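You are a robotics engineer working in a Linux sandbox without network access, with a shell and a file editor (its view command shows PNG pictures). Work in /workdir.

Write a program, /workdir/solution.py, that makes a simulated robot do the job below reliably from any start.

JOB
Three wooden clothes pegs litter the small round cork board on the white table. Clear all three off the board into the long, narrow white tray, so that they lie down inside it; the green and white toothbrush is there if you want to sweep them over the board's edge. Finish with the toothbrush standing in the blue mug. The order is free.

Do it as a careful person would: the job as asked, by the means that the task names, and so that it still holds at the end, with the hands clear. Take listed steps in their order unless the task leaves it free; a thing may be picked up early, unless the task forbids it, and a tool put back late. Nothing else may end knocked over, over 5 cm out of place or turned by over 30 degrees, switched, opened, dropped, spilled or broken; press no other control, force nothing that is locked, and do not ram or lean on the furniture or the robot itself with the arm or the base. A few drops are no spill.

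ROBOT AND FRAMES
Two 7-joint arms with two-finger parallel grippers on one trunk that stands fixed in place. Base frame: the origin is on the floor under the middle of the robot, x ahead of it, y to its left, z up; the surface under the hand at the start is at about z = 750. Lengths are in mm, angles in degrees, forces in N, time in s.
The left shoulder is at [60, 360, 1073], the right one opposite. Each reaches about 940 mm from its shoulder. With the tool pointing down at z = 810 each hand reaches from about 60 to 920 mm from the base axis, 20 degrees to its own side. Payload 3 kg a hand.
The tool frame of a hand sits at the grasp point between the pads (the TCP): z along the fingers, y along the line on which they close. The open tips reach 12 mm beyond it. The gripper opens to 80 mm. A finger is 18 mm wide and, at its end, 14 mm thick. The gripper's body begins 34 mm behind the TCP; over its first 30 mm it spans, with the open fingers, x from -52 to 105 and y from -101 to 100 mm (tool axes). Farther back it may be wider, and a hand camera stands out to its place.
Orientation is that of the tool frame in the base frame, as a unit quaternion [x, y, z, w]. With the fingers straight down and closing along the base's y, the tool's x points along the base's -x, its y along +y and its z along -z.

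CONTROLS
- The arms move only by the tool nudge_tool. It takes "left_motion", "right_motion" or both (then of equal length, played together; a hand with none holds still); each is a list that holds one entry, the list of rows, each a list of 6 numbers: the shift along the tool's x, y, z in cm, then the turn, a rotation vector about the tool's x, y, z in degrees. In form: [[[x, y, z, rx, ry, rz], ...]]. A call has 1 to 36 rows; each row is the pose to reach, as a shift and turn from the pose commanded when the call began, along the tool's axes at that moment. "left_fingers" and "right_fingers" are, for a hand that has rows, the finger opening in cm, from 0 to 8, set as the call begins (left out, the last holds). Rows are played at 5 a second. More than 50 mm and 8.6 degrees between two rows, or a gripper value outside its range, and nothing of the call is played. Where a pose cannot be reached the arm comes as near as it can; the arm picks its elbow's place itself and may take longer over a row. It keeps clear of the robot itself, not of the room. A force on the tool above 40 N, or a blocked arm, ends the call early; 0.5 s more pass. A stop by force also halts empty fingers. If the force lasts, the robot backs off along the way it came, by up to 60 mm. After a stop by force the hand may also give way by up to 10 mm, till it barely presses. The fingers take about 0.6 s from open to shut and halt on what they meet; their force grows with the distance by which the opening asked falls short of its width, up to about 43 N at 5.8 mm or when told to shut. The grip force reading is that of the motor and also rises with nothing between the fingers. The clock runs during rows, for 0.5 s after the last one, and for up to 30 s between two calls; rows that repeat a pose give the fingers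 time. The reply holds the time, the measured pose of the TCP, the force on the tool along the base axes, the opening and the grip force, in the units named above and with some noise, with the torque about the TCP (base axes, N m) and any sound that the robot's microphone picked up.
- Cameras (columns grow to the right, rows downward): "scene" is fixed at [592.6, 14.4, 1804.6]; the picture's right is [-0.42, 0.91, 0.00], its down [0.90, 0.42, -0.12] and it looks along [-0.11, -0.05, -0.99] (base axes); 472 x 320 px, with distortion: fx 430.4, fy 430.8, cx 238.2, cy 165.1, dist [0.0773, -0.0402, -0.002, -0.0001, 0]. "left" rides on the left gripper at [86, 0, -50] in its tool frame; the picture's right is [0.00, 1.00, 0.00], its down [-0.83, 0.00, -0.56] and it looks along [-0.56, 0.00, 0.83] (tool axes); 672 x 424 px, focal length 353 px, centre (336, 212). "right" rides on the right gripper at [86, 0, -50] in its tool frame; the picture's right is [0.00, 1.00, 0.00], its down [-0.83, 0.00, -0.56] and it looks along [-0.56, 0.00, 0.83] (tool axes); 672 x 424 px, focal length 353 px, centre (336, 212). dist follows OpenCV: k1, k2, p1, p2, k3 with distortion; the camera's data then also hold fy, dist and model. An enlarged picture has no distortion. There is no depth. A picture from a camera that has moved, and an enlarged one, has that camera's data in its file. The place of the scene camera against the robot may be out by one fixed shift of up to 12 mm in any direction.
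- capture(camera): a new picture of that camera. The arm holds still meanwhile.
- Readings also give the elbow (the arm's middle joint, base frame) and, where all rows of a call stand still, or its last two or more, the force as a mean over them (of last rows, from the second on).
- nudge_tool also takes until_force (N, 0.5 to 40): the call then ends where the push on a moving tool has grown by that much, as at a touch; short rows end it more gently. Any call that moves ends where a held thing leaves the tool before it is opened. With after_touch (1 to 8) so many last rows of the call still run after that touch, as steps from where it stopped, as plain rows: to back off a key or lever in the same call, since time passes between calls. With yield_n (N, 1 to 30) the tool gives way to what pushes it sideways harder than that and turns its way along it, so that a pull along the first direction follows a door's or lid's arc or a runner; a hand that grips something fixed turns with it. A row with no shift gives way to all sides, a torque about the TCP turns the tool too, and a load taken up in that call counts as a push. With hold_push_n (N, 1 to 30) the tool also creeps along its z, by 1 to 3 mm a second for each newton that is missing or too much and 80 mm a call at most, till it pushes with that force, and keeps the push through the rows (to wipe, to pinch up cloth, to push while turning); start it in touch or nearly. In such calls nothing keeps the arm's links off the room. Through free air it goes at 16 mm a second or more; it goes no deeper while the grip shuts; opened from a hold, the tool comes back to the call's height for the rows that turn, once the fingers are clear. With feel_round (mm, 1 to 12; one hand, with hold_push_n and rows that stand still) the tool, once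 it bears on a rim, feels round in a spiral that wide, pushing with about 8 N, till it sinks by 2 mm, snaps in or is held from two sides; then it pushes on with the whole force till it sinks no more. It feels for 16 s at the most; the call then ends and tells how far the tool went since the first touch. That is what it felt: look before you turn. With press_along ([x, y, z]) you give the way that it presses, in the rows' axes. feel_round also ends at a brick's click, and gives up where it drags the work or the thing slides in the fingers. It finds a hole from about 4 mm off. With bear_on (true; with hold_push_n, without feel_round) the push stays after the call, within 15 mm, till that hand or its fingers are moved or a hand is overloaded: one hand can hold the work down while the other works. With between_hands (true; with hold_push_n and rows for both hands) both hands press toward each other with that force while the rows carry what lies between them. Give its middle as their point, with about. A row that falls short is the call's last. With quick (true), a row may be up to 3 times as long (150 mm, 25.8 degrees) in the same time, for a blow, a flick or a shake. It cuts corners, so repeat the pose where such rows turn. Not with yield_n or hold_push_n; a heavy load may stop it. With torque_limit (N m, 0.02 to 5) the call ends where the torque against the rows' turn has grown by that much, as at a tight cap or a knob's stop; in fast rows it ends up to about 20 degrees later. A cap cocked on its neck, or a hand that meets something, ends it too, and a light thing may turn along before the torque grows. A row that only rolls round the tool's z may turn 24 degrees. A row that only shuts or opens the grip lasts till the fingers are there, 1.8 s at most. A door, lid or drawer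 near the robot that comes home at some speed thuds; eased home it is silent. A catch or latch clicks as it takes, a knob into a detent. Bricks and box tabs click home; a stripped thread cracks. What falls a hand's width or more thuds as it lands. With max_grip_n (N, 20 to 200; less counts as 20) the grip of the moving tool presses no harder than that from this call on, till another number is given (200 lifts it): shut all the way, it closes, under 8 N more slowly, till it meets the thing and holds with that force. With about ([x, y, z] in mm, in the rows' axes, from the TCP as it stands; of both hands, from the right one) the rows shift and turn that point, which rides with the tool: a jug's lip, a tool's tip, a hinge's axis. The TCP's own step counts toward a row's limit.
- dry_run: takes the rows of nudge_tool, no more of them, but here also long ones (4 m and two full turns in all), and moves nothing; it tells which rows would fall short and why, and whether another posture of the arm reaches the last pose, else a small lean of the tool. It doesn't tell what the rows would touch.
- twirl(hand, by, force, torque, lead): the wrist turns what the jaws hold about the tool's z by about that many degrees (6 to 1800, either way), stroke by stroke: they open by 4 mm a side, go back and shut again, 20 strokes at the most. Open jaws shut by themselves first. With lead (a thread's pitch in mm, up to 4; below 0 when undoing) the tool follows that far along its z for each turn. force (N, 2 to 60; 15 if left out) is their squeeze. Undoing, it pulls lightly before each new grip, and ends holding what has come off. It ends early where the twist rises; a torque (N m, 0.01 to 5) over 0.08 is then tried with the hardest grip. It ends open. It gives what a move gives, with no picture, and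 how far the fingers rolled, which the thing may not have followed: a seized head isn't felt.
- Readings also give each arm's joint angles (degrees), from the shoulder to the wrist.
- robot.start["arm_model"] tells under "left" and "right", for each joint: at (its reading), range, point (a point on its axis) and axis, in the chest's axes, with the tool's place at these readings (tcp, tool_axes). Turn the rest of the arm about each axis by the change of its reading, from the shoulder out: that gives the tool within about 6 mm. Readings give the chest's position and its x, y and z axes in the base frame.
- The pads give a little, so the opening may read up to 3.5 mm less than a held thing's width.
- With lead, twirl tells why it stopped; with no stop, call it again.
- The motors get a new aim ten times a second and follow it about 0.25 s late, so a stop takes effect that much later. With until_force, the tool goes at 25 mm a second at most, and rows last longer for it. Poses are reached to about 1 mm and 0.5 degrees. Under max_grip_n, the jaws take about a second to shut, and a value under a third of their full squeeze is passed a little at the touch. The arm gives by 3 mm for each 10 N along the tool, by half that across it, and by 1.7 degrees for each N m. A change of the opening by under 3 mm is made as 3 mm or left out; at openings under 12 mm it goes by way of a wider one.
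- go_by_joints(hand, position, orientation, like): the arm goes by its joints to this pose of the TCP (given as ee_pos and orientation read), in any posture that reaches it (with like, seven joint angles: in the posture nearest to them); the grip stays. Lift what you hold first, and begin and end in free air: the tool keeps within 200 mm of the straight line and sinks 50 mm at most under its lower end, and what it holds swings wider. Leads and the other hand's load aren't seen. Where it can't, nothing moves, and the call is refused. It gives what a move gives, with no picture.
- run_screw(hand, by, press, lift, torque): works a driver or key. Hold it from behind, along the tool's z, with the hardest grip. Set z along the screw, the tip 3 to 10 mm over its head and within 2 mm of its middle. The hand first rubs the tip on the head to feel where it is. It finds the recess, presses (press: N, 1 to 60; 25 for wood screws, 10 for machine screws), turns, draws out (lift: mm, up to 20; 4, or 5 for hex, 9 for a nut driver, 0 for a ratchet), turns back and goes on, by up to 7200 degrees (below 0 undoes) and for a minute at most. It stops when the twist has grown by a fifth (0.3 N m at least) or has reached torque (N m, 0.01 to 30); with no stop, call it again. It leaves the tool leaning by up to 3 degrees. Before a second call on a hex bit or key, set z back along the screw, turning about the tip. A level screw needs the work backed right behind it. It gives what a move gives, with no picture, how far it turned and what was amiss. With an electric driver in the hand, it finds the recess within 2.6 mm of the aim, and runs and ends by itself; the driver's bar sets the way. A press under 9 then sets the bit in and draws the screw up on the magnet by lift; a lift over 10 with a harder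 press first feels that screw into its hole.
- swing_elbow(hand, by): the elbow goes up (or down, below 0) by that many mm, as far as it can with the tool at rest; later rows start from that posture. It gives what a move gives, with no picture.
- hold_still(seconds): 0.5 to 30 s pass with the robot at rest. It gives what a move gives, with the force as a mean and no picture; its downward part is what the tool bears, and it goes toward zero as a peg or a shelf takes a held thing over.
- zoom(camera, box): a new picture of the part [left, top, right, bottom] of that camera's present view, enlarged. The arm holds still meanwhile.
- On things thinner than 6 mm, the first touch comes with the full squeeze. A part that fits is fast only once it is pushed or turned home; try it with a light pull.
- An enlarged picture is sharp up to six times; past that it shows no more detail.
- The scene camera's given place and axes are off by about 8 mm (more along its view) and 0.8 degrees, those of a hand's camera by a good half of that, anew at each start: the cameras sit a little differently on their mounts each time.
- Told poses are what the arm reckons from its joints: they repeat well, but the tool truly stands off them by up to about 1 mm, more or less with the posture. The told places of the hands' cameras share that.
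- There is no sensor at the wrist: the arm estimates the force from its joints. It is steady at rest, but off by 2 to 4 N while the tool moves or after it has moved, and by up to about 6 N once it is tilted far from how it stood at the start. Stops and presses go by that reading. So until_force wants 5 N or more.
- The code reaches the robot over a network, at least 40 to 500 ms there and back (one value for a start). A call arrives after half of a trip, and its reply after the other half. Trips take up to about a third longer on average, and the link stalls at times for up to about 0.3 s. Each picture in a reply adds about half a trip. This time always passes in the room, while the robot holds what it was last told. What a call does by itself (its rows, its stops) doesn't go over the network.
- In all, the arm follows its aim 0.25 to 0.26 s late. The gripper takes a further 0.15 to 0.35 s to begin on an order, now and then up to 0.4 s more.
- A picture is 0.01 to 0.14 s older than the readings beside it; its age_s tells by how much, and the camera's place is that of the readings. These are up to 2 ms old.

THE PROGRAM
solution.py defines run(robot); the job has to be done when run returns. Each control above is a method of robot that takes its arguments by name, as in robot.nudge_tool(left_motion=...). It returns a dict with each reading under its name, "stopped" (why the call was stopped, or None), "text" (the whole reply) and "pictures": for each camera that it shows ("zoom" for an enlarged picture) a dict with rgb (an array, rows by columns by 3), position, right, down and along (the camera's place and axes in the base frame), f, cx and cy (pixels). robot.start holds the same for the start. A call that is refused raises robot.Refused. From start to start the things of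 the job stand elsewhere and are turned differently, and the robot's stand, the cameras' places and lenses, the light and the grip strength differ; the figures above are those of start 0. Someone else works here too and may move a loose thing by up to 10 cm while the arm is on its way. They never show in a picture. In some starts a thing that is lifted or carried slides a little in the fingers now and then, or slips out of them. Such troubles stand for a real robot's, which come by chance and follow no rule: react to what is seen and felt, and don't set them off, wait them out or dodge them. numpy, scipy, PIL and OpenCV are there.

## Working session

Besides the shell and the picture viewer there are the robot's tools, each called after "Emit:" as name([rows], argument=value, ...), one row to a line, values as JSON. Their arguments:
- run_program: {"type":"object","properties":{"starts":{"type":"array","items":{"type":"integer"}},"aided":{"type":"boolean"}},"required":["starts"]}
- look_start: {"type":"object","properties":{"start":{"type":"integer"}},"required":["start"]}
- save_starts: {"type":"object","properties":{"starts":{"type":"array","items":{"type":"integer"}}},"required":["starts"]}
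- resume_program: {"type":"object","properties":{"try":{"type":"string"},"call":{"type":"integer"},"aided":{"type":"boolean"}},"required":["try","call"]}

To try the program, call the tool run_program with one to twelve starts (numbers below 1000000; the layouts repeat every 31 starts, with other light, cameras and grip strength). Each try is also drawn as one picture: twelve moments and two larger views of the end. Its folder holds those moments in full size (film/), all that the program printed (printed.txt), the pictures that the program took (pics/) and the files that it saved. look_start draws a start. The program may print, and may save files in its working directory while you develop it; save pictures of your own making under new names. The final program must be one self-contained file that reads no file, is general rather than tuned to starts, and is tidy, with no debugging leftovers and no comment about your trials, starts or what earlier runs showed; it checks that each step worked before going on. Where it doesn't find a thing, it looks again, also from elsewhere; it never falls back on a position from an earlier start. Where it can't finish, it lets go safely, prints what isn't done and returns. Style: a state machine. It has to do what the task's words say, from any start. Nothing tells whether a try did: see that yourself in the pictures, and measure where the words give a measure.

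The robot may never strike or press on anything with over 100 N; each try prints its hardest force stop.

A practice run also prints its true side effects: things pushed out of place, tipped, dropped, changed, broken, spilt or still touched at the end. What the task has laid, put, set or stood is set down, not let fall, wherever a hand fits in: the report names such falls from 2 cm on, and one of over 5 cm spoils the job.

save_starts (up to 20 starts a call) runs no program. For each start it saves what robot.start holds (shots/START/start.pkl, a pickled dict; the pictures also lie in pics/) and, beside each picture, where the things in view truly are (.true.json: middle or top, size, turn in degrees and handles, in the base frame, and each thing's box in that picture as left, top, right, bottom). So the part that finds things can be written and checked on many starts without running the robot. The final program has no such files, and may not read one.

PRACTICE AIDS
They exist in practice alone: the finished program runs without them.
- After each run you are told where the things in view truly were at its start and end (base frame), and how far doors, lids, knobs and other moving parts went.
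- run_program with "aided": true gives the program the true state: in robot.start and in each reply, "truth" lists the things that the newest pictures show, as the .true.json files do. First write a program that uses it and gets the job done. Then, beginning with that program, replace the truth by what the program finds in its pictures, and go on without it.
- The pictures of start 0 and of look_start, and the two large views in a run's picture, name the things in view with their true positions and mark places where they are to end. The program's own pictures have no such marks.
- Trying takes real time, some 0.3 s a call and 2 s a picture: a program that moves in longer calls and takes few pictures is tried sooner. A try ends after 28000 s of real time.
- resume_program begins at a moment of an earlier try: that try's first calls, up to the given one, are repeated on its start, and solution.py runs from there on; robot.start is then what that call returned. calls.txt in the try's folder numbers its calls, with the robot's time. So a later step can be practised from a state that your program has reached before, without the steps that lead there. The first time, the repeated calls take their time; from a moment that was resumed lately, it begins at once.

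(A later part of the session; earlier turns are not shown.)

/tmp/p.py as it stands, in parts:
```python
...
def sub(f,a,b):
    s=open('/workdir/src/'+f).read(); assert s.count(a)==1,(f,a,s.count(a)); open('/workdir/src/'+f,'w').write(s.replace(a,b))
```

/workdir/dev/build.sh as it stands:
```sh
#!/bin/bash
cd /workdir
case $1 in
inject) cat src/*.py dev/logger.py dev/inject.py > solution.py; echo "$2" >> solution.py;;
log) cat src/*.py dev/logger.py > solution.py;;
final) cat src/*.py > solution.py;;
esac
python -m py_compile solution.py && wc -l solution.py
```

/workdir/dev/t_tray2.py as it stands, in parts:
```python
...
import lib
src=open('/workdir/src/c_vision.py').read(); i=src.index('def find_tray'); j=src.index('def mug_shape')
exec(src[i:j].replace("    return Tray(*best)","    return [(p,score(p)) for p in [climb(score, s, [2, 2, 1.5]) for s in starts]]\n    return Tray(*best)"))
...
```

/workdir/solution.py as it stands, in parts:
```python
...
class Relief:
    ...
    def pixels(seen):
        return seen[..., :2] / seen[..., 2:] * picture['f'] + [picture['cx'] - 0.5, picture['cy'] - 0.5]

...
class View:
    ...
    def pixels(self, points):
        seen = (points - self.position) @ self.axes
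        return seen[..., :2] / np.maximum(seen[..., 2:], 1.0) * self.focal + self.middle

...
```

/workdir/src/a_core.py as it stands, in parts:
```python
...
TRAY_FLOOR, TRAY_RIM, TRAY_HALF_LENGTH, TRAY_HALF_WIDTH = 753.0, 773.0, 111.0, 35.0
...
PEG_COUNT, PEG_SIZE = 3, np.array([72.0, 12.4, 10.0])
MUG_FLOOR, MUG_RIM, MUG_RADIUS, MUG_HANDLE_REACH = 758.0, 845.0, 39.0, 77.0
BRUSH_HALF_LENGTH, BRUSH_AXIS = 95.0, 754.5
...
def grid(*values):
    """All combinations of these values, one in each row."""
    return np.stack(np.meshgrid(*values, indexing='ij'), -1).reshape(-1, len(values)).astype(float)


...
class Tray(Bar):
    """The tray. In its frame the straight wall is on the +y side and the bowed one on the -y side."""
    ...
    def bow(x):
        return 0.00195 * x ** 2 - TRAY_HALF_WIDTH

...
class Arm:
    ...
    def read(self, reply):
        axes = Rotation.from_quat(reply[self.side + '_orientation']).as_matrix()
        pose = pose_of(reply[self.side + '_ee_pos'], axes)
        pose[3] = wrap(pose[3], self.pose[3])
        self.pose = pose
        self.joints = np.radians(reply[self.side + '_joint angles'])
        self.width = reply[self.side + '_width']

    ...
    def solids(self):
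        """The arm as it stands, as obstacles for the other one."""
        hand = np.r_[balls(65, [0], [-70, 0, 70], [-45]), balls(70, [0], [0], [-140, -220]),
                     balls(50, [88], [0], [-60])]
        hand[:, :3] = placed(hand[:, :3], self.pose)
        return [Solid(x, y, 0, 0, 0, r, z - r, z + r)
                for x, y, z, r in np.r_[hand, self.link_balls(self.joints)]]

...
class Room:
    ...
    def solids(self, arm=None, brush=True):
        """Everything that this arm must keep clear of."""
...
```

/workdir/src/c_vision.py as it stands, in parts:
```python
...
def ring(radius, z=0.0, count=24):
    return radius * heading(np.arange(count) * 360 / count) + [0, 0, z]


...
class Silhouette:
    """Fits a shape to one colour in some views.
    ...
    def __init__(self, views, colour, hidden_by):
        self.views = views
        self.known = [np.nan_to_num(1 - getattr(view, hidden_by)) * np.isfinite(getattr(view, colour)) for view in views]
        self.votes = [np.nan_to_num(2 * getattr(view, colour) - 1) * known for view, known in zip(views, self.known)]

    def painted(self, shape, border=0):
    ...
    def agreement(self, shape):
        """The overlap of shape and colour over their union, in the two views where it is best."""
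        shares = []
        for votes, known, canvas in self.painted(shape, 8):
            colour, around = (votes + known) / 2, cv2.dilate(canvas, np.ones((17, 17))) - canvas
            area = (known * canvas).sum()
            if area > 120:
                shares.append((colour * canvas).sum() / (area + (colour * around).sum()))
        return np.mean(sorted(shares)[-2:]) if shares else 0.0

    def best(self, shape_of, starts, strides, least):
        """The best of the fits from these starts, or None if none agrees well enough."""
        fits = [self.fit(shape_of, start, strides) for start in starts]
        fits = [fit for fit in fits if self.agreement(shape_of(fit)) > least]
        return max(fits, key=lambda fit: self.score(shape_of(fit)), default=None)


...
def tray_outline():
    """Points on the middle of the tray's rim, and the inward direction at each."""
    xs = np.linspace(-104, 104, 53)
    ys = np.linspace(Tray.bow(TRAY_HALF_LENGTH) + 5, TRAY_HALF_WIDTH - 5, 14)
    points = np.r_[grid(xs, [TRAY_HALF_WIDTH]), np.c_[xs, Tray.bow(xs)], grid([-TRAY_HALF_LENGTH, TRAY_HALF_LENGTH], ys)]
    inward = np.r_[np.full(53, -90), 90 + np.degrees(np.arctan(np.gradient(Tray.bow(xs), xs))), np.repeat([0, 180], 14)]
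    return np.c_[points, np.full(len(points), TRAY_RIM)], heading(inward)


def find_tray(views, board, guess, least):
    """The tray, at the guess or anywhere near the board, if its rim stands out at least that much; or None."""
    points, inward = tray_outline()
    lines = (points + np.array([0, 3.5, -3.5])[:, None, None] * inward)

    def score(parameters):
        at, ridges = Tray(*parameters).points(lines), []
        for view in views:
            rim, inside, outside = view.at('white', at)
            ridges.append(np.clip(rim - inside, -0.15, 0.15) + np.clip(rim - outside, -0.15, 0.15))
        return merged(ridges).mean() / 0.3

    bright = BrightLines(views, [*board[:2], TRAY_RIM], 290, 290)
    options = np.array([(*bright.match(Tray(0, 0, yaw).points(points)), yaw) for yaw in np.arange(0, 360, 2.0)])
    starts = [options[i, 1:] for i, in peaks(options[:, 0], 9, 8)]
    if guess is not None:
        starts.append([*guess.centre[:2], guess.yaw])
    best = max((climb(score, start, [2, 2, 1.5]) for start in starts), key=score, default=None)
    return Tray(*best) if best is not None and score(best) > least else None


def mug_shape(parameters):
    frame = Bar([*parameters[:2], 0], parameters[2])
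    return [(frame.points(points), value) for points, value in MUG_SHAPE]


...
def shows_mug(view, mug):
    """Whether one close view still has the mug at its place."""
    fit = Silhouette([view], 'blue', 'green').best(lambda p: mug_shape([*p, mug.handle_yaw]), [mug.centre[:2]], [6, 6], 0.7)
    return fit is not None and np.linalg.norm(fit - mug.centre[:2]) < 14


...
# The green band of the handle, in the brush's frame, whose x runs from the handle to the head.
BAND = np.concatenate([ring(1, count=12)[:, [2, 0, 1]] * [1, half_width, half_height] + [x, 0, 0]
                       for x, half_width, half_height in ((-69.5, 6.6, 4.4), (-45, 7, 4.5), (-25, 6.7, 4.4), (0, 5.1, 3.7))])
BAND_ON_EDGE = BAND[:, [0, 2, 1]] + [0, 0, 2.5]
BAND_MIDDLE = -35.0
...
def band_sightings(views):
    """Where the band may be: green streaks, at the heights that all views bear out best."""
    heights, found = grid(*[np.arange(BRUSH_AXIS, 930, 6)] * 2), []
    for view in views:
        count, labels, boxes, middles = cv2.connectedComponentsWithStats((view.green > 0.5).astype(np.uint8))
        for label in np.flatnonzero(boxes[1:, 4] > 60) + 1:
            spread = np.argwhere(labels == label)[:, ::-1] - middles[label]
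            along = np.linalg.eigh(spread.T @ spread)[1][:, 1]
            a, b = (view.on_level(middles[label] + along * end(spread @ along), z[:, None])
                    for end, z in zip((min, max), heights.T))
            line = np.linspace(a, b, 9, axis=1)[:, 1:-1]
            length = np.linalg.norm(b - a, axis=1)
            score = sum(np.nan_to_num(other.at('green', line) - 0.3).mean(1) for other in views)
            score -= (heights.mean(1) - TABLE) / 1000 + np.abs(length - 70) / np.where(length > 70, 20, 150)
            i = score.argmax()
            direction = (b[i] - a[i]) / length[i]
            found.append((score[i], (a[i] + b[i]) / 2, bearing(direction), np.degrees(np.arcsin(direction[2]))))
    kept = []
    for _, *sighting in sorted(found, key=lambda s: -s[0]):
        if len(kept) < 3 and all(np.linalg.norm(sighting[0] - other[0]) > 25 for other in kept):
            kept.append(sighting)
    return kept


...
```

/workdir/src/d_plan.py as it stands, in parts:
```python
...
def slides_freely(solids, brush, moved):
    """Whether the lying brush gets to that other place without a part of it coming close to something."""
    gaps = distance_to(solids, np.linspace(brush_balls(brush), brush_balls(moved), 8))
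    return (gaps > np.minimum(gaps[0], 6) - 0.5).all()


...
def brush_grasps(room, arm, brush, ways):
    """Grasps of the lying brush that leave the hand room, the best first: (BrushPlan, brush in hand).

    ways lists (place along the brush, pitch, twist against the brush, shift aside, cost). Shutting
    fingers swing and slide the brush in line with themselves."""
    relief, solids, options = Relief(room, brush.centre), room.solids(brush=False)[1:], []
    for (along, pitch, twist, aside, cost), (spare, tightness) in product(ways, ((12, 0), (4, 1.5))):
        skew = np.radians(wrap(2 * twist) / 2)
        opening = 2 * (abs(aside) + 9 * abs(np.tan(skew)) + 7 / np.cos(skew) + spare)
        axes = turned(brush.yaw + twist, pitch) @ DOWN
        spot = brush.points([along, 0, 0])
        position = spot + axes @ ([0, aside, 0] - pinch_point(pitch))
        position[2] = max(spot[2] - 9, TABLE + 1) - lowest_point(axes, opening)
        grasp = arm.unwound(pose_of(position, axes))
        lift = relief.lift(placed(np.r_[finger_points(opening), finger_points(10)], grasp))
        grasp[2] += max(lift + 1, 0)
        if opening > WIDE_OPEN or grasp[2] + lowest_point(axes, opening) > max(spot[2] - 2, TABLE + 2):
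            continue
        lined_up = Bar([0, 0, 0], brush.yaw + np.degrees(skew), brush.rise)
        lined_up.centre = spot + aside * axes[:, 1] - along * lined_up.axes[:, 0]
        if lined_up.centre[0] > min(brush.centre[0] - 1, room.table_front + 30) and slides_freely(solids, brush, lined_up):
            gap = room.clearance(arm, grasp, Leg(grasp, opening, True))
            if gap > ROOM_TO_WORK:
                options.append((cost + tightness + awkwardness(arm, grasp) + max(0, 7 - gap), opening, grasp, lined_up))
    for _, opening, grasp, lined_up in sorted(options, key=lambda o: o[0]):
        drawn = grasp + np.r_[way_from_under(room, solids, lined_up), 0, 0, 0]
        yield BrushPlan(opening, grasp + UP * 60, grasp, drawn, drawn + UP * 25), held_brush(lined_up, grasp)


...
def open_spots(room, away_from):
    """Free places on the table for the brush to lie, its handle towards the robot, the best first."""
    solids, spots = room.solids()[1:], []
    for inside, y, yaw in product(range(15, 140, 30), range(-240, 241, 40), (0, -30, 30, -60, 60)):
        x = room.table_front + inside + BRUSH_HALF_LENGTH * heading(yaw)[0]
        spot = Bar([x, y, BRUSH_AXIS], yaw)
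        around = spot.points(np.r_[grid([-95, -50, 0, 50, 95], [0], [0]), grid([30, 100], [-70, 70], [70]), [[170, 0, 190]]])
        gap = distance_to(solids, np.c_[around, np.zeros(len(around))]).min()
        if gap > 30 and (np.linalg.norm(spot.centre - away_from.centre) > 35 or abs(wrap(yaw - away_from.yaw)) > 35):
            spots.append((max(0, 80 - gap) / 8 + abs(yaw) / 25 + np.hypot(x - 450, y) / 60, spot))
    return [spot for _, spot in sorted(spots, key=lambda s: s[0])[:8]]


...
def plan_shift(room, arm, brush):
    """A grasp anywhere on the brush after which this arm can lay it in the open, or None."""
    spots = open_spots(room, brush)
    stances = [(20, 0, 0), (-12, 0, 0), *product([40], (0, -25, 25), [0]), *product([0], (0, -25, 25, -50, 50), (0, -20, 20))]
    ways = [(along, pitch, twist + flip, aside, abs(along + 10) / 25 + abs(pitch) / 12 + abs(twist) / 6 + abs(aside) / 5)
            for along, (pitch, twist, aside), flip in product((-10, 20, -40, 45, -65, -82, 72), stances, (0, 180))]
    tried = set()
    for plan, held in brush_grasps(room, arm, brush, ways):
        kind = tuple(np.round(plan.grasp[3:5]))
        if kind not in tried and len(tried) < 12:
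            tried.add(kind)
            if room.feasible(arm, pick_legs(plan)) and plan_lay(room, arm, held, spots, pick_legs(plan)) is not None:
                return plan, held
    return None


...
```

```bash
cd /workdir; python - <<'E'
exec(open('/tmp/p.py').read())
sub('a_core.py','MUG_FLOOR, MUG_RIM, MUG_RADIUS, MUG_HANDLE_REACH = 758.0, 845.0, 39.0, 77.0','MUG_FLOOR, MUG_RIM, MUG_RADIUS = 758.0, 845.0, 39.0')
sub('c_vision.py','count, labels, boxes, middles = cv2','_, labels, boxes, middles = cv2')
sub('c_vision.py','''        self.known = [np.nan_to_num(1 - getattr(view, hidden_by)) * np.isfinite(getattr(view, colour)) for view in views]
''','''        self.known = [np.nan_to_num(1 - getattr(view, hidden_by)) * np.isfinite(getattr(view, colour))
                      for view in views]
''')
sub('c_vision.py','''    points = np.r_[grid(xs, [TRAY_HALF_WIDTH]), np.c_[xs, Tray.bow(xs)], grid([-TRAY_HALF_LENGTH, TRAY_HALF_LENGTH], ys)]
''','''    ends = grid([-TRAY_HALF_LENGTH, TRAY_HALF_LENGTH], ys)
    points = np.r_[grid(xs, [TRAY_HALF_WIDTH]), np.c_[xs, Tray.bow(xs)], ends]
''')
sub('c_vision.py','''    fit = Silhouette([view], 'blue', 'green').best(lambda p: mug_shape([*p, mug.handle_yaw]), [mug.centre[:2]], [6, 6], 0.7)
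''','''    silhouette = Silhouette([view], 'blue', 'green')
    fit = silhouette.best(lambda p: mug_shape([*p, mug.handle_yaw]), [mug.centre[:2]], [6, 6], 0.7)
''')
sub('c_vision.py','''        shares = []
        for view in views:
            own, *rest = (view.pixels(peg.points([[-36, -6, 5], [36, -6, 5], [36, 6, 5], [-36, 6, 5]])).astype(np.float32)
                          for peg in (self, *others))
''','''        corners, shares = [[-36, -6, 5], [36, -6, 5], [36, 6, 5], [-36, 6, 5]], []
        for view in views:
            own, *rest = (view.pixels(peg.points(corners)).astype(np.float32) for peg in (self, *others))
''')
sub('c_vision.py','''BAND = np.concatenate([ring(1, count=12)[:, [2, 0, 1]] * [1, half_width, half_height] + [x, 0, 0]
                       for x, half_width, half_height in ((-69.5, 6.6, 4.4), (-45, 7, 4.5), (-25, 6.7, 4.4), (0, 5.1, 3.7))])
''','''BAND_SECTIONS = ((-69.5, 6.6, 4.4), (-45, 7, 4.5), (-25, 6.7, 4.4), (0, 5.1, 3.7))
BAND = np.concatenate([ring(1, count=12)[:, [2, 0, 1]] * [1, half_width, half_height] + [x, 0, 0]
                       for x, half_width, half_height in BAND_SECTIONS])
''')
sub('c_vision.py','lines = (points + np.array([0, 3.5, -3.5])[:, None, None] * inward)','lines = points + np.array([0, 3.5, -3.5])[:, None, None] * inward')
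sub('d_plan.py','''        if lined_up.centre[0] > min(brush.centre[0] - 1, room.table_front + 30) and slides_freely(solids, brush, lined_up):
''','''        stays_on_table = lined_up.centre[0] > min(brush.centre[0] - 1, room.table_front + 30)
        if stays_on_table and slides_freely(solids, brush, lined_up):
''')
sub('d_plan.py','''    solids, spots = room.solids()[1:], []
''','''    solids, spots = room.solids()[1:], []
    brush_and_hand = np.r_[grid([-95, -50, 0, 50, 95], [0], [0]), grid([30, 100], [-70, 70], [70]), [[170, 0, 190]]]
''')
sub('d_plan.py','''spot.points(np.r_[grid([-95, -50, 0, 50, 95], [0], [0]), grid([30, 100], [-70, 70], [70]), [[170, 0, 190]]])''','''spot.points(brush_and_hand)''')
sub('d_plan.py','''    stances = [(20, 0, 0), (-12, 0, 0), *product([40], (0, -25, 25), [0]), *product([0], (0, -25, 25, -50, 50), (0, -20, 20))]
    ways = [(along, pitch, twist + flip, aside, abs(along + 10) / 25 + abs(pitch) / 12 + abs(twist) / 6 + abs(aside) / 5)
''','''    stances = [(20, 0, 0), (-12, 0, 0), *product([40], (0, -25, 25), [0]),
               *product([0], (0, -25, 25, -50, 50), (0, -20, 20))]
    ways = [(along, pitch, twist + flip, aside,
             abs(along + 10) / 25 + abs(pitch) / 12 + abs(twist) / 6 + abs(aside) / 5)
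''')
E
dev/build.sh log; awk 'length>120' src/*.py; cp solution.py /tmp/log_build.py
```

```text
1899 solution.py
```

Emit:
run_program(starts=[57,58,59,60,62,63,64,65,66,67,68,69])

```text
start 57: the program ran to its end; ended at 188 s after 120 calls; force stops 0; side effects: none; picture: runs/019_start57/film.png
truly, at the start (base frame, mm): clothes peg middle [701.0, 182.0, 784.0], turned 173.0 degrees; drip tray middle [612.0, 169.0, 761.0], turned 174.0 degrees; clothes peg middle [694.0, 126.0, 784.0], turned 173.0 degrees; clothes peg middle [697.0, 154.0, 784.0], turned 173.0 degrees; old toothbrush middle [475.0, -135.0, 758.0], turned 66.0 degrees; mug middle [680.0, -84.0, 797.0], turned -16.0 degrees; spray bottle trigger middle [580.0, -309.0, 975.0], turned to -0.0 degrees (shut 0.0, open 20.0); spray bottle middle [615.0, -321.0, 885.0], turned -20.0 degrees; blue cold water paddle middle [850.0, 348.0, 950.0], turned to -0.0 degrees (shut 0.0, open 20.0); red hot water paddle middle [854.0, 451.0, 950.0], turned to -0.0 degrees (shut 0.0, open 20.0); measuring jug middle [620.0, -476.0, 822.0], turned -90.0 degrees
truly, at the end (base frame, mm): clothes peg middle [598.0, 182.0, 758.0], turned 174.0 degrees; drip tray middle [612.0, 168.0, 761.0], turned 174.0 degrees; clothes peg middle [583.0, 152.0, 758.0], turned 175.0 degrees; clothes peg middle [589.0, 167.0, 758.0], turned 172.0 degrees; old toothbrush middle [667.0, -59.0, 838.0], turned 74.0 degrees; mug middle [680.0, -84.0, 797.0], turned -16.0 degrees; spray bottle trigger middle [580.0, -309.0, 975.0], turned to -0.0 degrees (shut 0.0, open 20.0); spray bottle middle [615.0, -321.0, 885.0], turned -20.0 degrees; measuring jug middle [620.0, -476.0, 822.0], turned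 -90.0 degrees; blue cold water paddle middle [850.0, 348.0, 950.0], turned to -0.0 degrees (shut 0.0, open 20.0)
truly, parts that move: spray bottle trigger turns from 0 (shut) to 20 (open) degrees: -0 at the start, -0 to -0 on the way, -0 at the end; blue cold water paddle turns from 0 (shut) to 20 (open) degrees: -0 at the start, -0 to -0 on the way, -0 at the end; red hot water paddle turns from 0 (shut) to 20 (open) degrees: -0 at the start, -0 to -0 on the way, -0 at the end

start 58: the program ran to its end; ended at 213 s after 126 calls; force stops 0; side effects: none; picture: runs/019_start58/film.png
truly, at the start (base frame, mm): clothes peg middle [626.0, 97.0, 784.0], turned 110.0 degrees; drip tray middle [574.0, 170.0, 761.0], turned 111.0 degrees; clothes peg middle [574.0, 77.0, 784.0], turned 110.0 degrees; clothes peg middle [600.0, 87.0, 784.0], turned 110.0 degrees; old toothbrush middle [415.0, -198.0, 758.0], turned 85.0 degrees; mug middle [650.0, -251.0, 797.0], turned -95.0 degrees; spray bottle trigger middle [494.0, -358.0, 975.0], turned to -0.0 degrees (shut 0.0, open 20.0); blue cold water paddle middle [850.0, 348.0, 950.0], turned to -0.0 degrees (shut 0.0, open 20.0); spray bottle middle [529.0, -370.0, 885.0], turned -20.0 degrees; red hot water paddle middle [854.0, 450.0, 950.0], turned to -0.0 degrees (shut 0.0, open 20.0); coaster middle [595.0, 83.0, 776.0], turned 110.0 degrees; measuring jug middle [533.0, -525.0, 822.0], turned -90.0 degrees; water dispenser middle [990.0, 397.0, 942.0], turned -92.0 degrees
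truly, at the end (base frame, mm): clothes peg middle [577.0, 199.0, 758.0], turned 115.0 degrees; drip tray middle [575.0, 171.0, 761.0], turned 111.0 degrees; clothes peg middle [549.0, 184.0, 758.0], turned 111.0 degrees; clothes peg middle [563.0, 190.0, 758.0], turned 111.0 degrees; old toothbrush middle [637.0, -219.0, 837.0], turned 135.0 degrees; mug middle [650.0, -251.0, 797.0], turned -95.0 degrees; spray bottle trigger middle [494.0, -358.0, 975.0], turned to -0.0 degrees (shut 0.0, open 20.0); spray bottle middle [529.0, -370.0, 885.0], turned -20.0 degrees; measuring jug middle [533.0, -525.0, 822.0], turned -90.0 degrees; blue cold water paddle middle [850.0, 348.0, 950.0], turned to -0.0 degrees (shut 0.0, open 20.0)
truly, parts that move: spray bottle trigger turns from 0 (shut) to 20 (open) degrees: -0 at the start, -0 to -0 on the way, -0 at the end; blue cold water paddle turns from 0 (shut) to 20 (open) degrees: -0 at the start, -0 to -0 on the way, -0 at the end; red hot water paddle turns from 0 (shut) to 20 (open) degrees: -0 at the start, -0 to -0 on the way, -0 at the end

start 59: the program ran to its end; ended at 297 s after 146 calls; force stops 0; side effects: none; picture: runs/019_start59/film.png
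truly, at the start (base frame, mm): clothes peg middle [491.0, 87.0, 784.0], turned -91.0 degrees; drip tray middle [514.0, 0.0, 761.0], turned -90.0 degrees; clothes peg middle [547.0, 86.0, 784.0], turned -91.0 degrees; clothes peg middle [519.0, 86.0, 784.0], turned -91.0 degrees; old toothbrush middle [359.0, -432.0, 758.0], turned -139.0 degrees; mug middle [681.0, -33.0, 797.0], turned 69.0 degrees; spray bottle trigger middle [546.0, -408.0, 975.0], turned to -0.0 degrees (shut 0.0, open 20.0); spray bottle middle [581.0, -420.0, 885.0], turned -20.0 degrees; coaster middle [525.0, 88.0, 776.0], turned -91.0 degrees; blue cold water paddle middle [850.0, 298.0, 950.0], turned to -0.0 degrees (shut 0.0, open 20.0); measuring jug middle [585.0, -575.0, 822.0], turned -90.0 degrees; red hot water paddle middle [854.0, 401.0, 950.0], turned to -0.0 degrees (shut 0.0, open 20.0)
truly, at the end (base frame, mm): clothes peg middle [503.0, -19.0, 758.0], turned -90.0 degrees; drip tray middle [514.0, 0.0, 761.0], turned -90.0 degrees; clothes peg middle [533.0, -27.0, 758.0], turned -90.0 degrees; clothes peg middle [518.0, -23.0, 758.0], turned -90.0 degrees; old toothbrush middle [672.0, -30.0, 837.0], turned 93.0 degrees; mug middle [681.0, -33.0, 797.0], turned 69.0 degrees; spray bottle trigger middle [546.0, -408.0, 975.0], turned to -0.0 degrees (shut 0.0, open 20.0); spray bottle middle [581.0, -420.0, 885.0], turned -20.0 degrees; measuring jug middle [585.0, -575.0, 822.0], turned -90.0 degrees
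truly, parts that move: spray bottle trigger turns from 0 (shut) to 20 (open) degrees: -0 at the start, -0 to -0 on the way, -0 at the end; blue cold water paddle turns from 0 (shut) to 20 (open) degrees: -0 at the start, -0 to -0 on the way, -0 at the end; red hot water paddle turns from 0 (shut) to 20 (open) degrees: -0 at the start, -0 to -0 on the way, -0 at the end

start 60: the program ran to its end; ended at 255 s after 125 calls; force stops 0; side effects: none; picture: runs/019_start60/film.png
truly, at the start (base frame, mm): clothes peg middle [701.0, 257.0, 784.0], turned -156.0 degrees; drip tray middle [632.0, 200.0, 761.0], turned -155.0 degrees; clothes peg middle [724.0, 206.0, 784.0], turned -156.0 degrees; clothes peg middle [713.0, 232.0, 784.0], turned -156.0 degrees; old toothbrush middle [474.0, -271.0, 758.0], turned -169.0 degrees; mug middle [623.0, -24.0, 797.0], turned 159.0 degrees; spray bottle middle [554.0, -370.0, 885.0], turned -20.0 degrees; coaster middle [717.0, 227.0, 776.0], turned -156.0 degrees
truly, at the end (base frame, mm): clothes peg middle [595.0, 197.0, 758.0], turned -147.0 degrees; drip tray middle [632.0, 201.0, 761.0], turned -155.0 degrees; clothes peg middle [620.0, 174.0, 758.0], turned -154.0 degrees; clothes peg middle [610.0, 187.0, 758.0], turned -153.0 degrees; old toothbrush middle [640.0, -50.0, 838.0], turned -88.0 degrees; mug middle [623.0, -24.0, 797.0], turned 159.0 degrees; spray bottle trigger middle [519.0, -358.0, 975.0], turned to -0.0 degrees (shut 0.0, open 20.0); spray bottle middle [554.0, -370.0, 885.0], turned -20.0 degrees; measuring jug middle [559.0, -525.0, 822.0], turned -90.0 degrees
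truly, parts that move: spray bottle trigger turns from 0 (shut) to 20 (open) degrees: -0 at the start, -0 to -0 on the way, -0 at the end; blue cold water paddle turns from 0 (shut) to 20 (open) degrees: -0 at the start, -0 to -0 on the way, -0 at the end; red hot water paddle turns from 0 (shut) to 20 (open) degrees: -0 at the start, -0 to -0 on the way, -0 at the end

start 62: the program ran to its end; ended at 239 s after 144 calls; force stops 0; side effects: none; picture: runs/019_start62/film.png
truly, at the start (base frame, mm): clothes peg middle [666.0, 77.0, 784.0], turned 87.0 degrees; drip tray middle [647.0, 164.0, 761.0], turned 88.0 degrees; clothes peg middle [610.0, 79.0, 784.0], turned 87.0 degrees; clothes peg middle [638.0, 78.0, 784.0], turned 87.0 degrees; old toothbrush middle [516.0, -348.0, 758.0], turned 67.0 degrees; mug middle [581.0, -134.0, 797.0], turned -85.0 degrees; spray bottle trigger middle [636.0, -308.0, 975.0], turned to -0.0 degrees (shut 0.0, open 20.0); spray bottle middle [671.0, -320.0, 885.0], turned -20.0 degrees; measuring jug middle [675.0, -475.0, 822.0], turned -90.0 degrees; coaster middle [632.0, 76.0, 776.0], turned 87.0 degrees; blue cold water paddle middle [850.0, 398.0, 950.0], turned to -0.0 degrees (shut 0.0, open 20.0); dispenser plug middle [770.0, -575.0, 930.0], turned 180.0 degrees
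truly, at the end (base frame, mm): clothes peg middle [661.0, 181.0, 758.0], turned -92.0 degrees; drip tray middle [647.0, 165.0, 761.0], turned 88.0 degrees; clothes peg middle [630.0, 188.0, 758.0], turned 89.0 degrees; clothes peg middle [647.0, 187.0, 758.0], turned 89.0 degrees; old toothbrush middle [585.0, -97.0, 838.0], turned 74.0 degrees; mug middle [581.0, -134.0, 797.0], turned -85.0 degrees; spray bottle trigger middle [636.0, -308.0, 975.0], turned to -0.0 degrees (shut 0.0, open 20.0); spray bottle middle [671.0, -320.0, 885.0], turned -20.0 degrees; measuring jug middle [675.0, -475.0, 822.0], turned -90.0 degrees; dispenser plug middle [770.0, -575.0, 930.0], turned 180.0 degrees
truly, parts that move: spray bottle trigger turns from 0 (shut) to 20 (open) degrees: -0 at the start, -0 to -0 on the way, -0 at the end; blue cold water paddle turns from 0 (shut) to 20 (open) degrees: -0 at the start, -0 to -0 on the way, -0 at the end; red hot water paddle turns from 0 (shut) to 20 (open) degrees: -0 at the start, -0 to -0 on the way, -0 at the end

start 63: the program ran to its end; ended at 267 s after 142 calls; force stops 0; side effects: none; picture: runs/019_start63/film.png
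truly, at the start (base frame, mm): clothes peg middle [532.0, 187.0, 784.0], turned -93.0 degrees; drip tray middle [552.0, 100.0, 761.0], turned -92.0 degrees; clothes peg middle [588.0, 184.0, 784.0], turned -93.0 degrees; clothes peg middle [560.0, 186.0, 784.0], turned -93.0 degrees; old toothbrush middle [435.0, -134.0, 758.0], turned -41.0 degrees; mug middle [658.0, 38.0, 797.0], turned 86.0 degrees; spray bottle trigger middle [580.0, -206.0, 975.0], turned to -0.0 degrees (shut 0.0, open 20.0); spray bottle middle [615.0, -218.0, 885.0], turned -20.0 degrees; coaster middle [566.0, 188.0, 776.0], turned -93.0 degrees; blue cold water paddle middle [850.0, 348.0, 950.0], turned to -0.0 degrees (shut 0.0, open 20.0); measuring jug middle [620.0, -373.0, 822.0], turned -90.0 degrees; red hot water paddle middle [854.0, 451.0, 950.0], turned to -0.0 degrees (shut 0.0, open 20.0)
truly, at the end (base frame, mm): clothes peg middle [541.0, 84.0, 758.0], turned -92.0 degrees; drip tray middle [552.0, 100.0, 761.0], turned -92.0 degrees; clothes peg middle [571.0, 74.0, 758.0], turned -92.0 degrees; clothes peg middle [556.0, 70.0, 758.0], turned -90.0 degrees; old toothbrush middle [647.0, 2.0, 838.0], turned -120.0 degrees; mug middle [658.0, 38.0, 797.0], turned 86.0 degrees; spray bottle trigger middle [580.0, -206.0, 975.0], turned to -0.0 degrees (shut 0.0, open 20.0); spray bottle middle [615.0, -218.0, 885.0], turned -20.0 degrees; measuring jug middle [620.0, -373.0, 822.0], turned -90.0 degrees; coaster middle [567.0, 190.0, 776.0], turned -93.0 degrees
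truly, parts that move: spray bottle trigger turns from 0 (shut) to 20 (open) degrees: -0 at the start, -0 to -0 on the way, -0 at the end; blue cold water paddle turns from 0 (shut) to 20 (open) degrees: -0 at the start, -0 to -0 on the way, -0 at the end; red hot water paddle turns from 0 (shut) to 20 (open) degrees: -0 at the start, -0 to -0 on the way, -0 at the end

start 64: the program ran to its end; ended at 235 s after 142 calls; force stops 0; side effects: none; picture: runs/019_start64/film.png
truly, at the start (base frame, mm): clothes peg middle [407.0, 186.0, 784.0], turned -91.0 degrees; drip tray middle [430.0, 100.0, 761.0], turned -90.0 degrees; clothes peg middle [463.0, 186.0, 784.0], turned -91.0 degrees; clothes peg middle [435.0, 186.0, 784.0], turned -91.0 degrees; old toothbrush middle [399.0, -161.0, 758.0], turned -93.0 degrees; mug middle [577.0, -143.0, 797.0], turned 139.0 degrees; spray bottle trigger middle [461.0, -308.0, 975.0], turned to -0.0 degrees (shut 0.0, open 20.0); coaster middle [441.0, 188.0, 776.0], turned -91.0 degrees; spray bottle middle [496.0, -320.0, 885.0], turned -20.0 degrees; blue cold water paddle middle [850.0, 398.0, 950.0], turned to -0.0 degrees (shut 0.0, open 20.0); red hot water paddle middle [854.0, 500.0, 950.0], turned to -0.0 degrees (shut 0.0, open 20.0)
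truly, at the end (base frame, mm): clothes peg middle [414.0, 87.0, 758.0], turned -88.0 degrees; drip tray middle [430.0, 99.0, 761.0], turned -90.0 degrees; clothes peg middle [448.0, 75.0, 758.0], turned -90.0 degrees; clothes peg middle [433.0, 71.0, 758.0], turned -90.0 degrees; old toothbrush middle [574.0, -145.0, 838.0], turned 148.0 degrees; mug middle [578.0, -143.0, 797.0], turned 139.0 degrees; spray bottle trigger middle [461.0, -308.0, 975.0], turned to -0.0 degrees (shut 0.0, open 20.0); spray bottle middle [496.0, -320.0, 885.0], turned -20.0 degrees; measuring jug middle [501.0, -475.0, 822.0], turned -90.0 degrees; coaster middle [441.0, 188.0, 776.0], turned -91.0 degrees; blue cold water paddle middle [850.0, 398.0, 950.0], turned to -0.0 degrees (shut 0.0, open 20.0); dispenser plug middle [770.0, -575.0, 930.0], turned 180.0 degrees
truly, parts that move: spray bottle trigger turns from 0 (shut) to 20 (open) degrees: -0 at the start, -0 to -0 on the way, -0 at the end; blue cold water paddle turns from 0 (shut) to 20 (open) degrees: -0 at the start, -0 to -0 on the way, -0 at the end; red hot water paddle turns from 0 (shut) to 20 (open) degrees: -0 at the start, -0 to -0 on the way, -0 at the end

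start 65: the program ran to its end; ended at 234 s after 140 calls; force stops 0; side effects: none; picture: runs/019_start65/film.png
truly, at the start (base frame, mm): clothes peg middle [681.0, 270.0, 784.0], turned -148.0 degrees; drip tray middle [621.0, 204.0, 761.0], turned -147.0 degrees; clothes peg middle [711.0, 223.0, 784.0], turned -148.0 degrees; clothes peg middle [696.0, 247.0, 784.0], turned -148.0 degrees; old toothbrush middle [457.0, -43.0, 758.0], turned 31.0 degrees; mug middle [698.0, -19.0, 797.0], turned -5.0 degrees; spray bottle trigger middle [630.0, -155.0, 975.0], turned to -0.0 degrees (shut 0.0, open 20.0); spray bottle middle [665.0, -167.0, 885.0], turned -20.0 degrees
truly, at the end (base frame, mm): clothes peg middle [600.0, 206.0, 758.0], turned -147.0 degrees; drip tray middle [619.0, 204.0, 761.0], turned -147.0 degrees; clothes peg middle [609.0, 175.0, 758.0], turned -147.0 degrees; clothes peg middle [598.0, 186.0, 758.0], turned -145.0 degrees; old toothbrush middle [699.0, -22.0, 838.0], turned -14.0 degrees; mug middle [698.0, -19.0, 797.0], turned -5.0 degrees; spray bottle trigger middle [630.0, -155.0, 975.0], turned to -0.0 degrees (shut 0.0, open 20.0); measuring jug middle [670.0, -322.0, 822.0], turned -90.0 degrees; spray bottle middle [665.0, -167.0, 885.0], turned -20.0 degrees
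truly, parts that move: spray bottle trigger turns from 0 (shut) to 20 (open) degrees: -0 at the start, -0 to -0 on the way, -0 at the end; blue cold water paddle turns from 0 (shut) to 20 (open) degrees: -0 at the start, -0 to -0 on the way, -0 at the end; red hot water paddle turns from 0 (shut) to 20 (open) degrees: -0 at the start, -0 to -0 on the way, -0 at the end

start 66: the program ran to its end; ended at 356 s after 186 calls; force stops 0; side effects: none; picture: runs/019_start66/film.png
truly, at the start (base frame, mm): clothes peg middle [562.0, -49.0, 784.0], turned 27.0 degrees; drip tray middle [628.0, 12.0, 761.0], turned 28.0 degrees; clothes peg middle [536.0, 1.0, 784.0], turned 27.0 degrees; clothes peg middle [549.0, -24.0, 784.0], turned 27.0 degrees; old toothbrush middle [472.0, -400.0, 758.0], turned 45.0 degrees; mug middle [599.0, -208.0, 797.0], turned -25.0 degrees; spray bottle trigger middle [610.0, -408.0, 975.0], turned to -0.0 degrees (shut 0.0, open 20.0); blue cold water paddle middle [850.0, 298.0, 950.0], turned to -0.0 degrees (shut 0.0, open 20.0); spray bottle middle [645.0, -420.0, 885.0], turned -20.0 degrees; red hot water paddle middle [854.0, 401.0, 950.0], turned to -0.0 degrees (shut 0.0, open 20.0); coaster middle [544.0, -20.0, 776.0], turned 27.0 degrees
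truly, at the end (base frame, mm): clothes peg middle [651.0, 11.0, 758.0], turned 30.0 degrees; drip tray middle [628.0, 12.0, 761.0], turned 28.0 degrees; clothes peg middle [640.0, 39.0, 758.0], turned 28.0 degrees; clothes peg middle [652.0, 28.0, 758.0], turned 31.0 degrees; old toothbrush middle [572.0, -403.0, 758.0], turned 48.0 degrees; mug middle [599.0, -208.0, 797.0], turned -25.0 degrees; spray bottle trigger middle [610.0, -408.0, 975.0], turned to -0.0 degrees (shut 0.0, open 20.0); spray bottle middle [645.0, -420.0, 885.0], turned -20.0 degrees; blue cold water paddle middle [850.0, 298.0, 950.0], turned to -0.0 degrees (shut 0.0, open 20.0); red hot water paddle middle [854.0, 401.0, 950.0], turned to -0.0 degrees (shut 0.0, open 20.0)
truly, parts that move: spray bottle trigger turns from 0 (shut) to 20 (open) degrees: -0 at the start, -0 to -0 on the way, -0 at the end; blue cold water paddle turns from 0 (shut) to 20 (open) degrees: -0 at the start, -0 to -0 on the way, -0 at the end; red hot water paddle turns from 0 (shut) to 20 (open) degrees: -0 at the start, -0 to -0 on the way, -0 at the end
Not done: the toothbrush was not seen standing in the mug.

start 67: the program ran to its end; ended at 248 s after 162 calls; force stops 0; side effects: none; picture: runs/019_start67/film.png
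truly, at the start (base frame, mm): clothes peg middle [655.0, 87.0, 784.0], turned 173.0 degrees; drip tray middle [566.0, 74.0, 761.0], turned 174.0 degrees; clothes peg middle [648.0, 32.0, 784.0], turned 173.0 degrees; clothes peg middle [651.0, 59.0, 784.0], turned 173.0 degrees; old toothbrush middle [332.0, -184.0, 758.0], turned -101.0 degrees; mug middle [673.0, -164.0, 797.0], turned 125.0 degrees; spray bottle trigger middle [482.0, -358.0, 975.0], turned to -0.0 degrees (shut 0.0, open 20.0); spray bottle middle [517.0, -370.0, 885.0], turned -20.0 degrees; coaster middle [653.0, 53.0, 776.0], turned 173.0 degrees; measuring jug middle [521.0, -525.0, 822.0], turned -90.0 degrees
truly, at the end (base frame, mm): clothes peg middle [554.0, 86.0, 758.0], turned 176.0 degrees; drip tray middle [566.0, 73.0, 761.0], turned 174.0 degrees; clothes peg middle [539.0, 56.0, 758.0], turned 174.0 degrees; clothes peg middle [544.0, 72.0, 758.0], turned 174.0 degrees; old toothbrush middle [689.0, -160.0, 837.0], turned 72.0 degrees; mug middle [673.0, -164.0, 797.0], turned 125.0 degrees; spray bottle trigger middle [482.0, -358.0, 975.0], turned to -0.0 degrees (shut 0.0, open 20.0); spray bottle middle [517.0, -370.0, 885.0], turned -20.0 degrees; measuring jug middle [521.0, -525.0, 822.0], turned -90.0 degrees
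truly, parts that move: spray bottle trigger turns from 0 (shut) to 20 (open) degrees: -0 at the start, -0 to -0 on the way, -0 at the end; red hot water paddle turns from 0 (shut) to 20 (open) degrees: -0 at the start, -0 to -0 on the way, -0 at the end; blue cold water paddle turns from 0 (shut) to 20 (open) degrees: -0 at the start, -0 to -0 on the way, -0 at the end

start 68: the program ran to its end; ended at 199 s after 121 calls; force stops 0; side effects: none; picture: runs/019_start68/film.png
truly, at the start (base frame, mm): clothes peg middle [688.0, 285.0, 784.0], turned -115.0 degrees; drip tray middle [673.0, 196.0, 761.0], turned -114.0 degrees; clothes peg middle [739.0, 262.0, 784.0], turned -115.0 degrees; clothes peg middle [714.0, 273.0, 784.0], turned -115.0 degrees; old toothbrush middle [475.0, -294.0, 758.0], turned -118.0 degrees; mug middle [602.0, -63.0, 797.0], turned -105.0 degrees; spray bottle trigger middle [580.0, -277.0, 975.0], turned to -0.0 degrees (shut 0.0, open 20.0); spray bottle middle [615.0, -289.0, 885.0], turned -20.0 degrees; measuring jug middle [620.0, -445.0, 822.0], turned -90.0 degrees; coaster middle [720.0, 273.0, 776.0], turned -115.0 degrees; blue cold water paddle middle [850.0, 398.0, 950.0], turned to -0.0 degrees (shut 0.0, open 20.0)
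truly, at the end (base frame, mm): clothes peg middle [654.0, 187.0, 758.0], turned -111.0 degrees; drip tray middle [672.0, 195.0, 761.0], turned -114.0 degrees; clothes peg middle [681.0, 166.0, 758.0], turned -114.0 degrees; clothes peg middle [665.0, 174.0, 758.0], turned -114.0 degrees; old toothbrush middle [604.0, -26.0, 837.0], turned 104.0 degrees; mug middle [602.0, -63.0, 797.0], turned -105.0 degrees; spray bottle trigger middle [580.0, -277.0, 975.0], turned to -0.0 degrees (shut 0.0, open 20.0); spray bottle middle [615.0, -289.0, 885.0], turned -20.0 degrees; measuring jug middle [620.0, -445.0, 822.0], turned -90.0 degrees; blue cold water paddle middle [850.0, 398.0, 950.0], turned to -0.0 degrees (shut 0.0, open 20.0); dispenser plug middle [770.0, -575.0, 930.0], turned 180.0 degrees
truly, parts that move: spray bottle trigger turns from 0 (shut) to 20 (open) degrees: -0 at the start, -0 to -0 on the way, -0 at the end; blue cold water paddle turns from 0 (shut) to 20 (open) degrees: -0 at the start, -0 to -0 on the way, -0 at the end; red hot water paddle turns from 0 (shut) to 20 (open) degrees: -0 at the start, -0 to -0 on the way, -0 at the end

start 69: the program ran to its end; ended at 225 s after 129 calls; force stops 0; side effects: none; picture: runs/019_start69/film.png
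truly, at the start (base frame, mm): clothes peg middle [729.0, 42.0, 784.0], turned 119.0 degrees; drip tray middle [666.0, 106.0, 761.0], turned 120.0 degrees; clothes peg middle [680.0, 15.0, 784.0], turned 119.0 degrees; clothes peg middle [705.0, 28.0, 784.0], turned 119.0 degrees; old toothbrush middle [470.0, -299.0, 758.0], turned 132.0 degrees; mug middle [699.0, -219.0, 797.0], turned -80.0 degrees; spray bottle middle [695.0, -370.0, 885.0], turned -20.0 degrees; coaster middle [701.0, 23.0, 776.0], turned 119.0 degrees; measuring jug middle [700.0, -525.0, 822.0], turned -90.0 degrees; blue cold water paddle middle [850.0, 348.0, 950.0], turned to -0.0 degrees (shut 0.0, open 20.0)
truly, at the end (base frame, mm): clothes peg middle [667.0, 126.0, 758.0], turned 122.0 degrees; drip tray middle [667.0, 105.0, 761.0], turned 120.0 degrees; clothes peg middle [640.0, 116.0, 758.0], turned 120.0 degrees; clothes peg middle [651.0, 126.0, 758.0], turned 122.0 degrees; old toothbrush middle [713.0, -211.0, 837.0], turned -29.0 degrees; mug middle [699.0, -219.0, 797.0], turned -80.0 degrees; spray bottle trigger middle [660.0, -358.0, 975.0], turned to -0.0 degrees (shut 0.0, open 20.0); spray bottle middle [695.0, -370.0, 885.0], turned -20.0 degrees; blue cold water paddle middle [850.0, 348.0, 950.0], turned to -0.0 degrees (shut 0.0, open 20.0)
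truly, parts that move: blue cold water paddle turns from 0 (shut) to 20 (open) degrees: -0 at the start, -0 to -0 on the way, -0 at the end; red hot water paddle turns from 0 (shut) to 20 (open) degrees: -0 at the start, -0 to -0 on the way, -0 at the end; spray bottle trigger turns from 0 (shut) to 20 (open) degrees: -0 at the start, -0 to -0 on the way, -0 at the end
```

```bash
cd /workdir; sed 's/ w[0-9.]* cpu/ cpu/' runs/019_start66/trace.txt | cut -c1-230; grep -l "!!" runs/019_*/trace.txt; grep -h "moved" runs/019_*/trace.txt | grep -o "<[a-z ]* moved[^>]*>" | sort | uniq -c
```

```text
  0     0s SURVEY -> CHOOSE_TASK right [479, -420, 1169, 0, -10, 0] cpu 2.4 by [[600, -1186], [647, -419], [651, -560], [989, 350], [839, 350]] front 298.0 mug [582, -200, 335] tray [624, 12, 28] brush [473, -400, 754, 45, 0]
 20    26s LOOK_AT_PEGS -> PICK_PEG right [634, 40, 923, 118, 25, 0] cpu 2.7 tray [629, 13, 29] 0[-88, -22, 784, -1, 0] 0[-87, 6, 784, -1, 0] 0[-87, 34, 784, -1, 0] (90, 0, 0, 0) fall 0
 26    38s PICK_PEG -> PLACE_PEG right [537, 1, 793, 117, 0, 0] cpu 0.1 
 32    50s PLACE_PEG -> CHOOSE_TASK right [639, 40, 809, 119, 0, 0] cpu 0.1 
 39    67s LOOK_AT_PEGS -> PICK_PEG right [519, 46, 922, 119, 25, 0] cpu 2.6 tray [629, 13, 29] 0[22, 18, 758, 0, 0] 0[-88, -22, 784, -1, 0] 0[-87, 6, 784, -1, 0] (90, 0, 0, 0) fall 0
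 45    74s PICK_PEG -> PLACE_PEG right [550, -24, 793, 118, 0, 0] cpu 0.1 
 51    85s PLACE_PEG -> CHOOSE_TASK right [650, 28, 812, 121, 0, 0] cpu 0.1 
 58   103s LOOK_AT_PEGS -> PICK_PEG right [520, 46, 923, 119, 25, 0] cpu 2.5 tray [629, 13, 29] 0[22, 18, 758, 0, 0] 0[26, 3, 758, 2, 0] 0[-88, -22, 784, -2, 0] (90, 0, 0, 0) fall 8
 64   109s PICK_PEG -> PLACE_PEG right [563, -48, 793, 117, 0, 0] cpu 0.1 
 70   120s PLACE_PEG -> CHOOSE_TASK right [651, 11, 820, 120, 0, 0] cpu 0.1 
 77   134s LOOK_AT_PEGS -> CHOOSE_TASK right [520, 46, 923, 119, 25, 0] cpu 2.1 tray [629, 13, 29] 0[22, 18, 758, 0, 0] 0[27, 3, 758, 2, 0] 0[18, -12, 758, 1, 0]
 83   140s LOOK_AT_BRUSH -> CHOOSE_GRASP right [404, -453, 948, -7, 5, 0] cpu 0.6 brush [474, -399, 754, 45, 0] done False
 89   153s CHOOSE_GRASP -> PICK_BRUSH right [480, -340, 1181, 0, 0, 0] cpu 1.8 plan_shift ([445, -428, 765, 45, 20, 0], [-41, 0, 11], 38, [0, 0])
 90   156s PICK_BRUSH -> CHOOSE_TASK right [444, -429, 870, 46, 20, 0] cpu 0.1 
 96   170s LOOK_AT_BRUSH -> CHOOSE_TASK right [478, -363, 948, -7, 5, 0] cpu 0.6 brush [574, -403, 754, 47, 0] done False
102   179s LOOK_AT_BRUSH -> CHOOSE_GRASP right [480, -455, 1013, -6, 5, 0] cpu 0.6 brush [573, -402, 754, 48, 0] done False
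108   186s CHOOSE_GRASP -> CHOOSE_TASK left [479, 339, 1180, 0, 0, 0] cpu 3.9 plan_shift ([445, -428, 765, 45, 20, 0], [-105, 77, 11], 38, [0, 0])
109   190s LOOK_AT_BRUSH -> CHOOSE_GRASP right [480, -455, 1014, -6, 5, 0] cpu 0.6 brush [573, -402, 754, 48, 0] done False
115   202s CHOOSE_GRASP -> CHOOSE_TASK left [479, 339, 1180, 0, 0, 0] cpu 4.0 plan_shift ([445, -428, 765, 45, 20, 0], [-106, 77, 11], 38, [0, 0])
116   206s LOOK_AT_BRUSH -> CHOOSE_GRASP right [480, -453, 1014, -6, 5, 0] cpu 0.6 brush [573, -402, 754, 48, 0] done False
122   217s CHOOSE_GRASP -> CHOOSE_TASK left [479, 339, 1180, 0, 0, 0] cpu 3.8 plan_shift ([445, -428, 765, 45, 20, 0], [-105, 78, 11], 38, [0, 0])
123   221s LOOK_AT_BRUSH -> CHOOSE_GRASP right [480, -453, 1014, -6, 5, 0] cpu 0.6 brush [572, -402, 754, 48, 0] done False
129   232s CHOOSE_GRASP -> CHOOSE_TASK left [479, 339, 1180, 0, 0, 0] cpu 4.1 plan_shift ([445, -428, 765, 45, 20, 0], [-104, 78, 11], 38, [0, 0])
130   236s LOOK_AT_BRUSH -> CHOOSE_GRASP right [480, -454, 1014, -6, 5, 0] cpu 0.6 brush [573, -402, 754, 48, 0] done False
136   248s CHOOSE_GRASP -> CHOOSE_TASK left [479, 339, 1180, 0, 0, 0] cpu 3.9 plan_shift ([445, -428, 765, 45, 20, 0], [-105, 77, 11], 38, [0, 0])
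137   252s LOOK_AT_BRUSH -> CHOOSE_GRASP right [480, -454, 1014, -6, 5, 0] cpu 0.6 brush [573, -402, 754, 48, 0] done False
143   263s CHOOSE_GRASP -> CHOOSE_TASK left [479, 339, 1180, 0, 0, 0] cpu 4.0 plan_shift ([445, -428, 765, 45, 20, 0], [-105, 77, 11], 38, [0, 0])
144   267s LOOK_AT_BRUSH -> CHOOSE_GRASP right [479, -454, 1013, -6, 5, 0] cpu 0.6 brush [573, -402, 754, 48, 0] done False
150   278s CHOOSE_GRASP -> CHOOSE_TASK left [479, 339, 1180, 0, 0, 0] cpu 4.1 plan_shift ([445, -428, 765, 45, 20, 0], [-105, 77, 11], 38, [0, 0])
151   282s LOOK_AT_BRUSH -> CHOOSE_GRASP right [479, -454, 1014, -6, 5, 0] cpu 0.6 brush [573, -402, 754, 48, 0] done False
157   294s CHOOSE_GRASP -> CHOOSE_TASK left [479, 339, 1180, 0, 0, 0] cpu 4.1 plan_shift ([445, -428, 765, 45, 20, 0], [-105, 77, 11], 38, [0, 0])
158   297s LOOK_AT_BRUSH -> CHOOSE_GRASP right [479, -455, 1014, -6, 5, 0] cpu 0.6 brush [573, -402, 754, 48, 0] done False
164   308s CHOOSE_GRASP -> CHOOSE_TASK left [479, 339, 1180, 0, 0, 0] cpu 4.0 plan_shift ([445, -428, 765, 45, 20, 0], [-105, 77, 11], 38, [0, 0])
165   311s LOOK_AT_BRUSH -> CHOOSE_GRASP right [480, -454, 1015, -6, 5, 0] cpu 0.6 brush [573, -402, 754, 48, 0] done False
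171   322s CHOOSE_GRASP -> CHOOSE_TASK left [479, 339, 1180, 0, 0, 0] cpu 4.0 plan_shift ([445, -428, 765, 45, 20, 0], [-105, 77, 11], 38, [0, 0])
172   326s LOOK_AT_BRUSH -> CHOOSE_GRASP right [480, -454, 1013, -6, 5, 0] cpu 0.6 brush [573, -402, 754, 48, 0] done False
178   338s CHOOSE_GRASP -> CHOOSE_TASK left [479, 339, 1180, 0, 0, 0] cpu 4.0 plan_shift ([445, -428, 765, 45, 20, 0], [-105, 77, 11], 38, [0, 0])
179   342s LOOK_AT_BRUSH -> CHOOSE_GRASP right [479, -454, 1014, -6, 5, 0] cpu 0.6 brush [573, -402, 754, 48, 0] done False
185   353s CHOOSE_GRASP -> CHOOSE_TASK left [479, 339, 1180, 0, 0, 0] cpu 3.7 plan_shift ([445, -428, 765, 45, 20, 0], [-105, 77, 11], 38, [0, 0])
Not done: the toothbrush was not seen standing in the mug.
186   356s FINISH -> None left [479, 339, 1180, 0, 0, 0] cpu 0.0 
```

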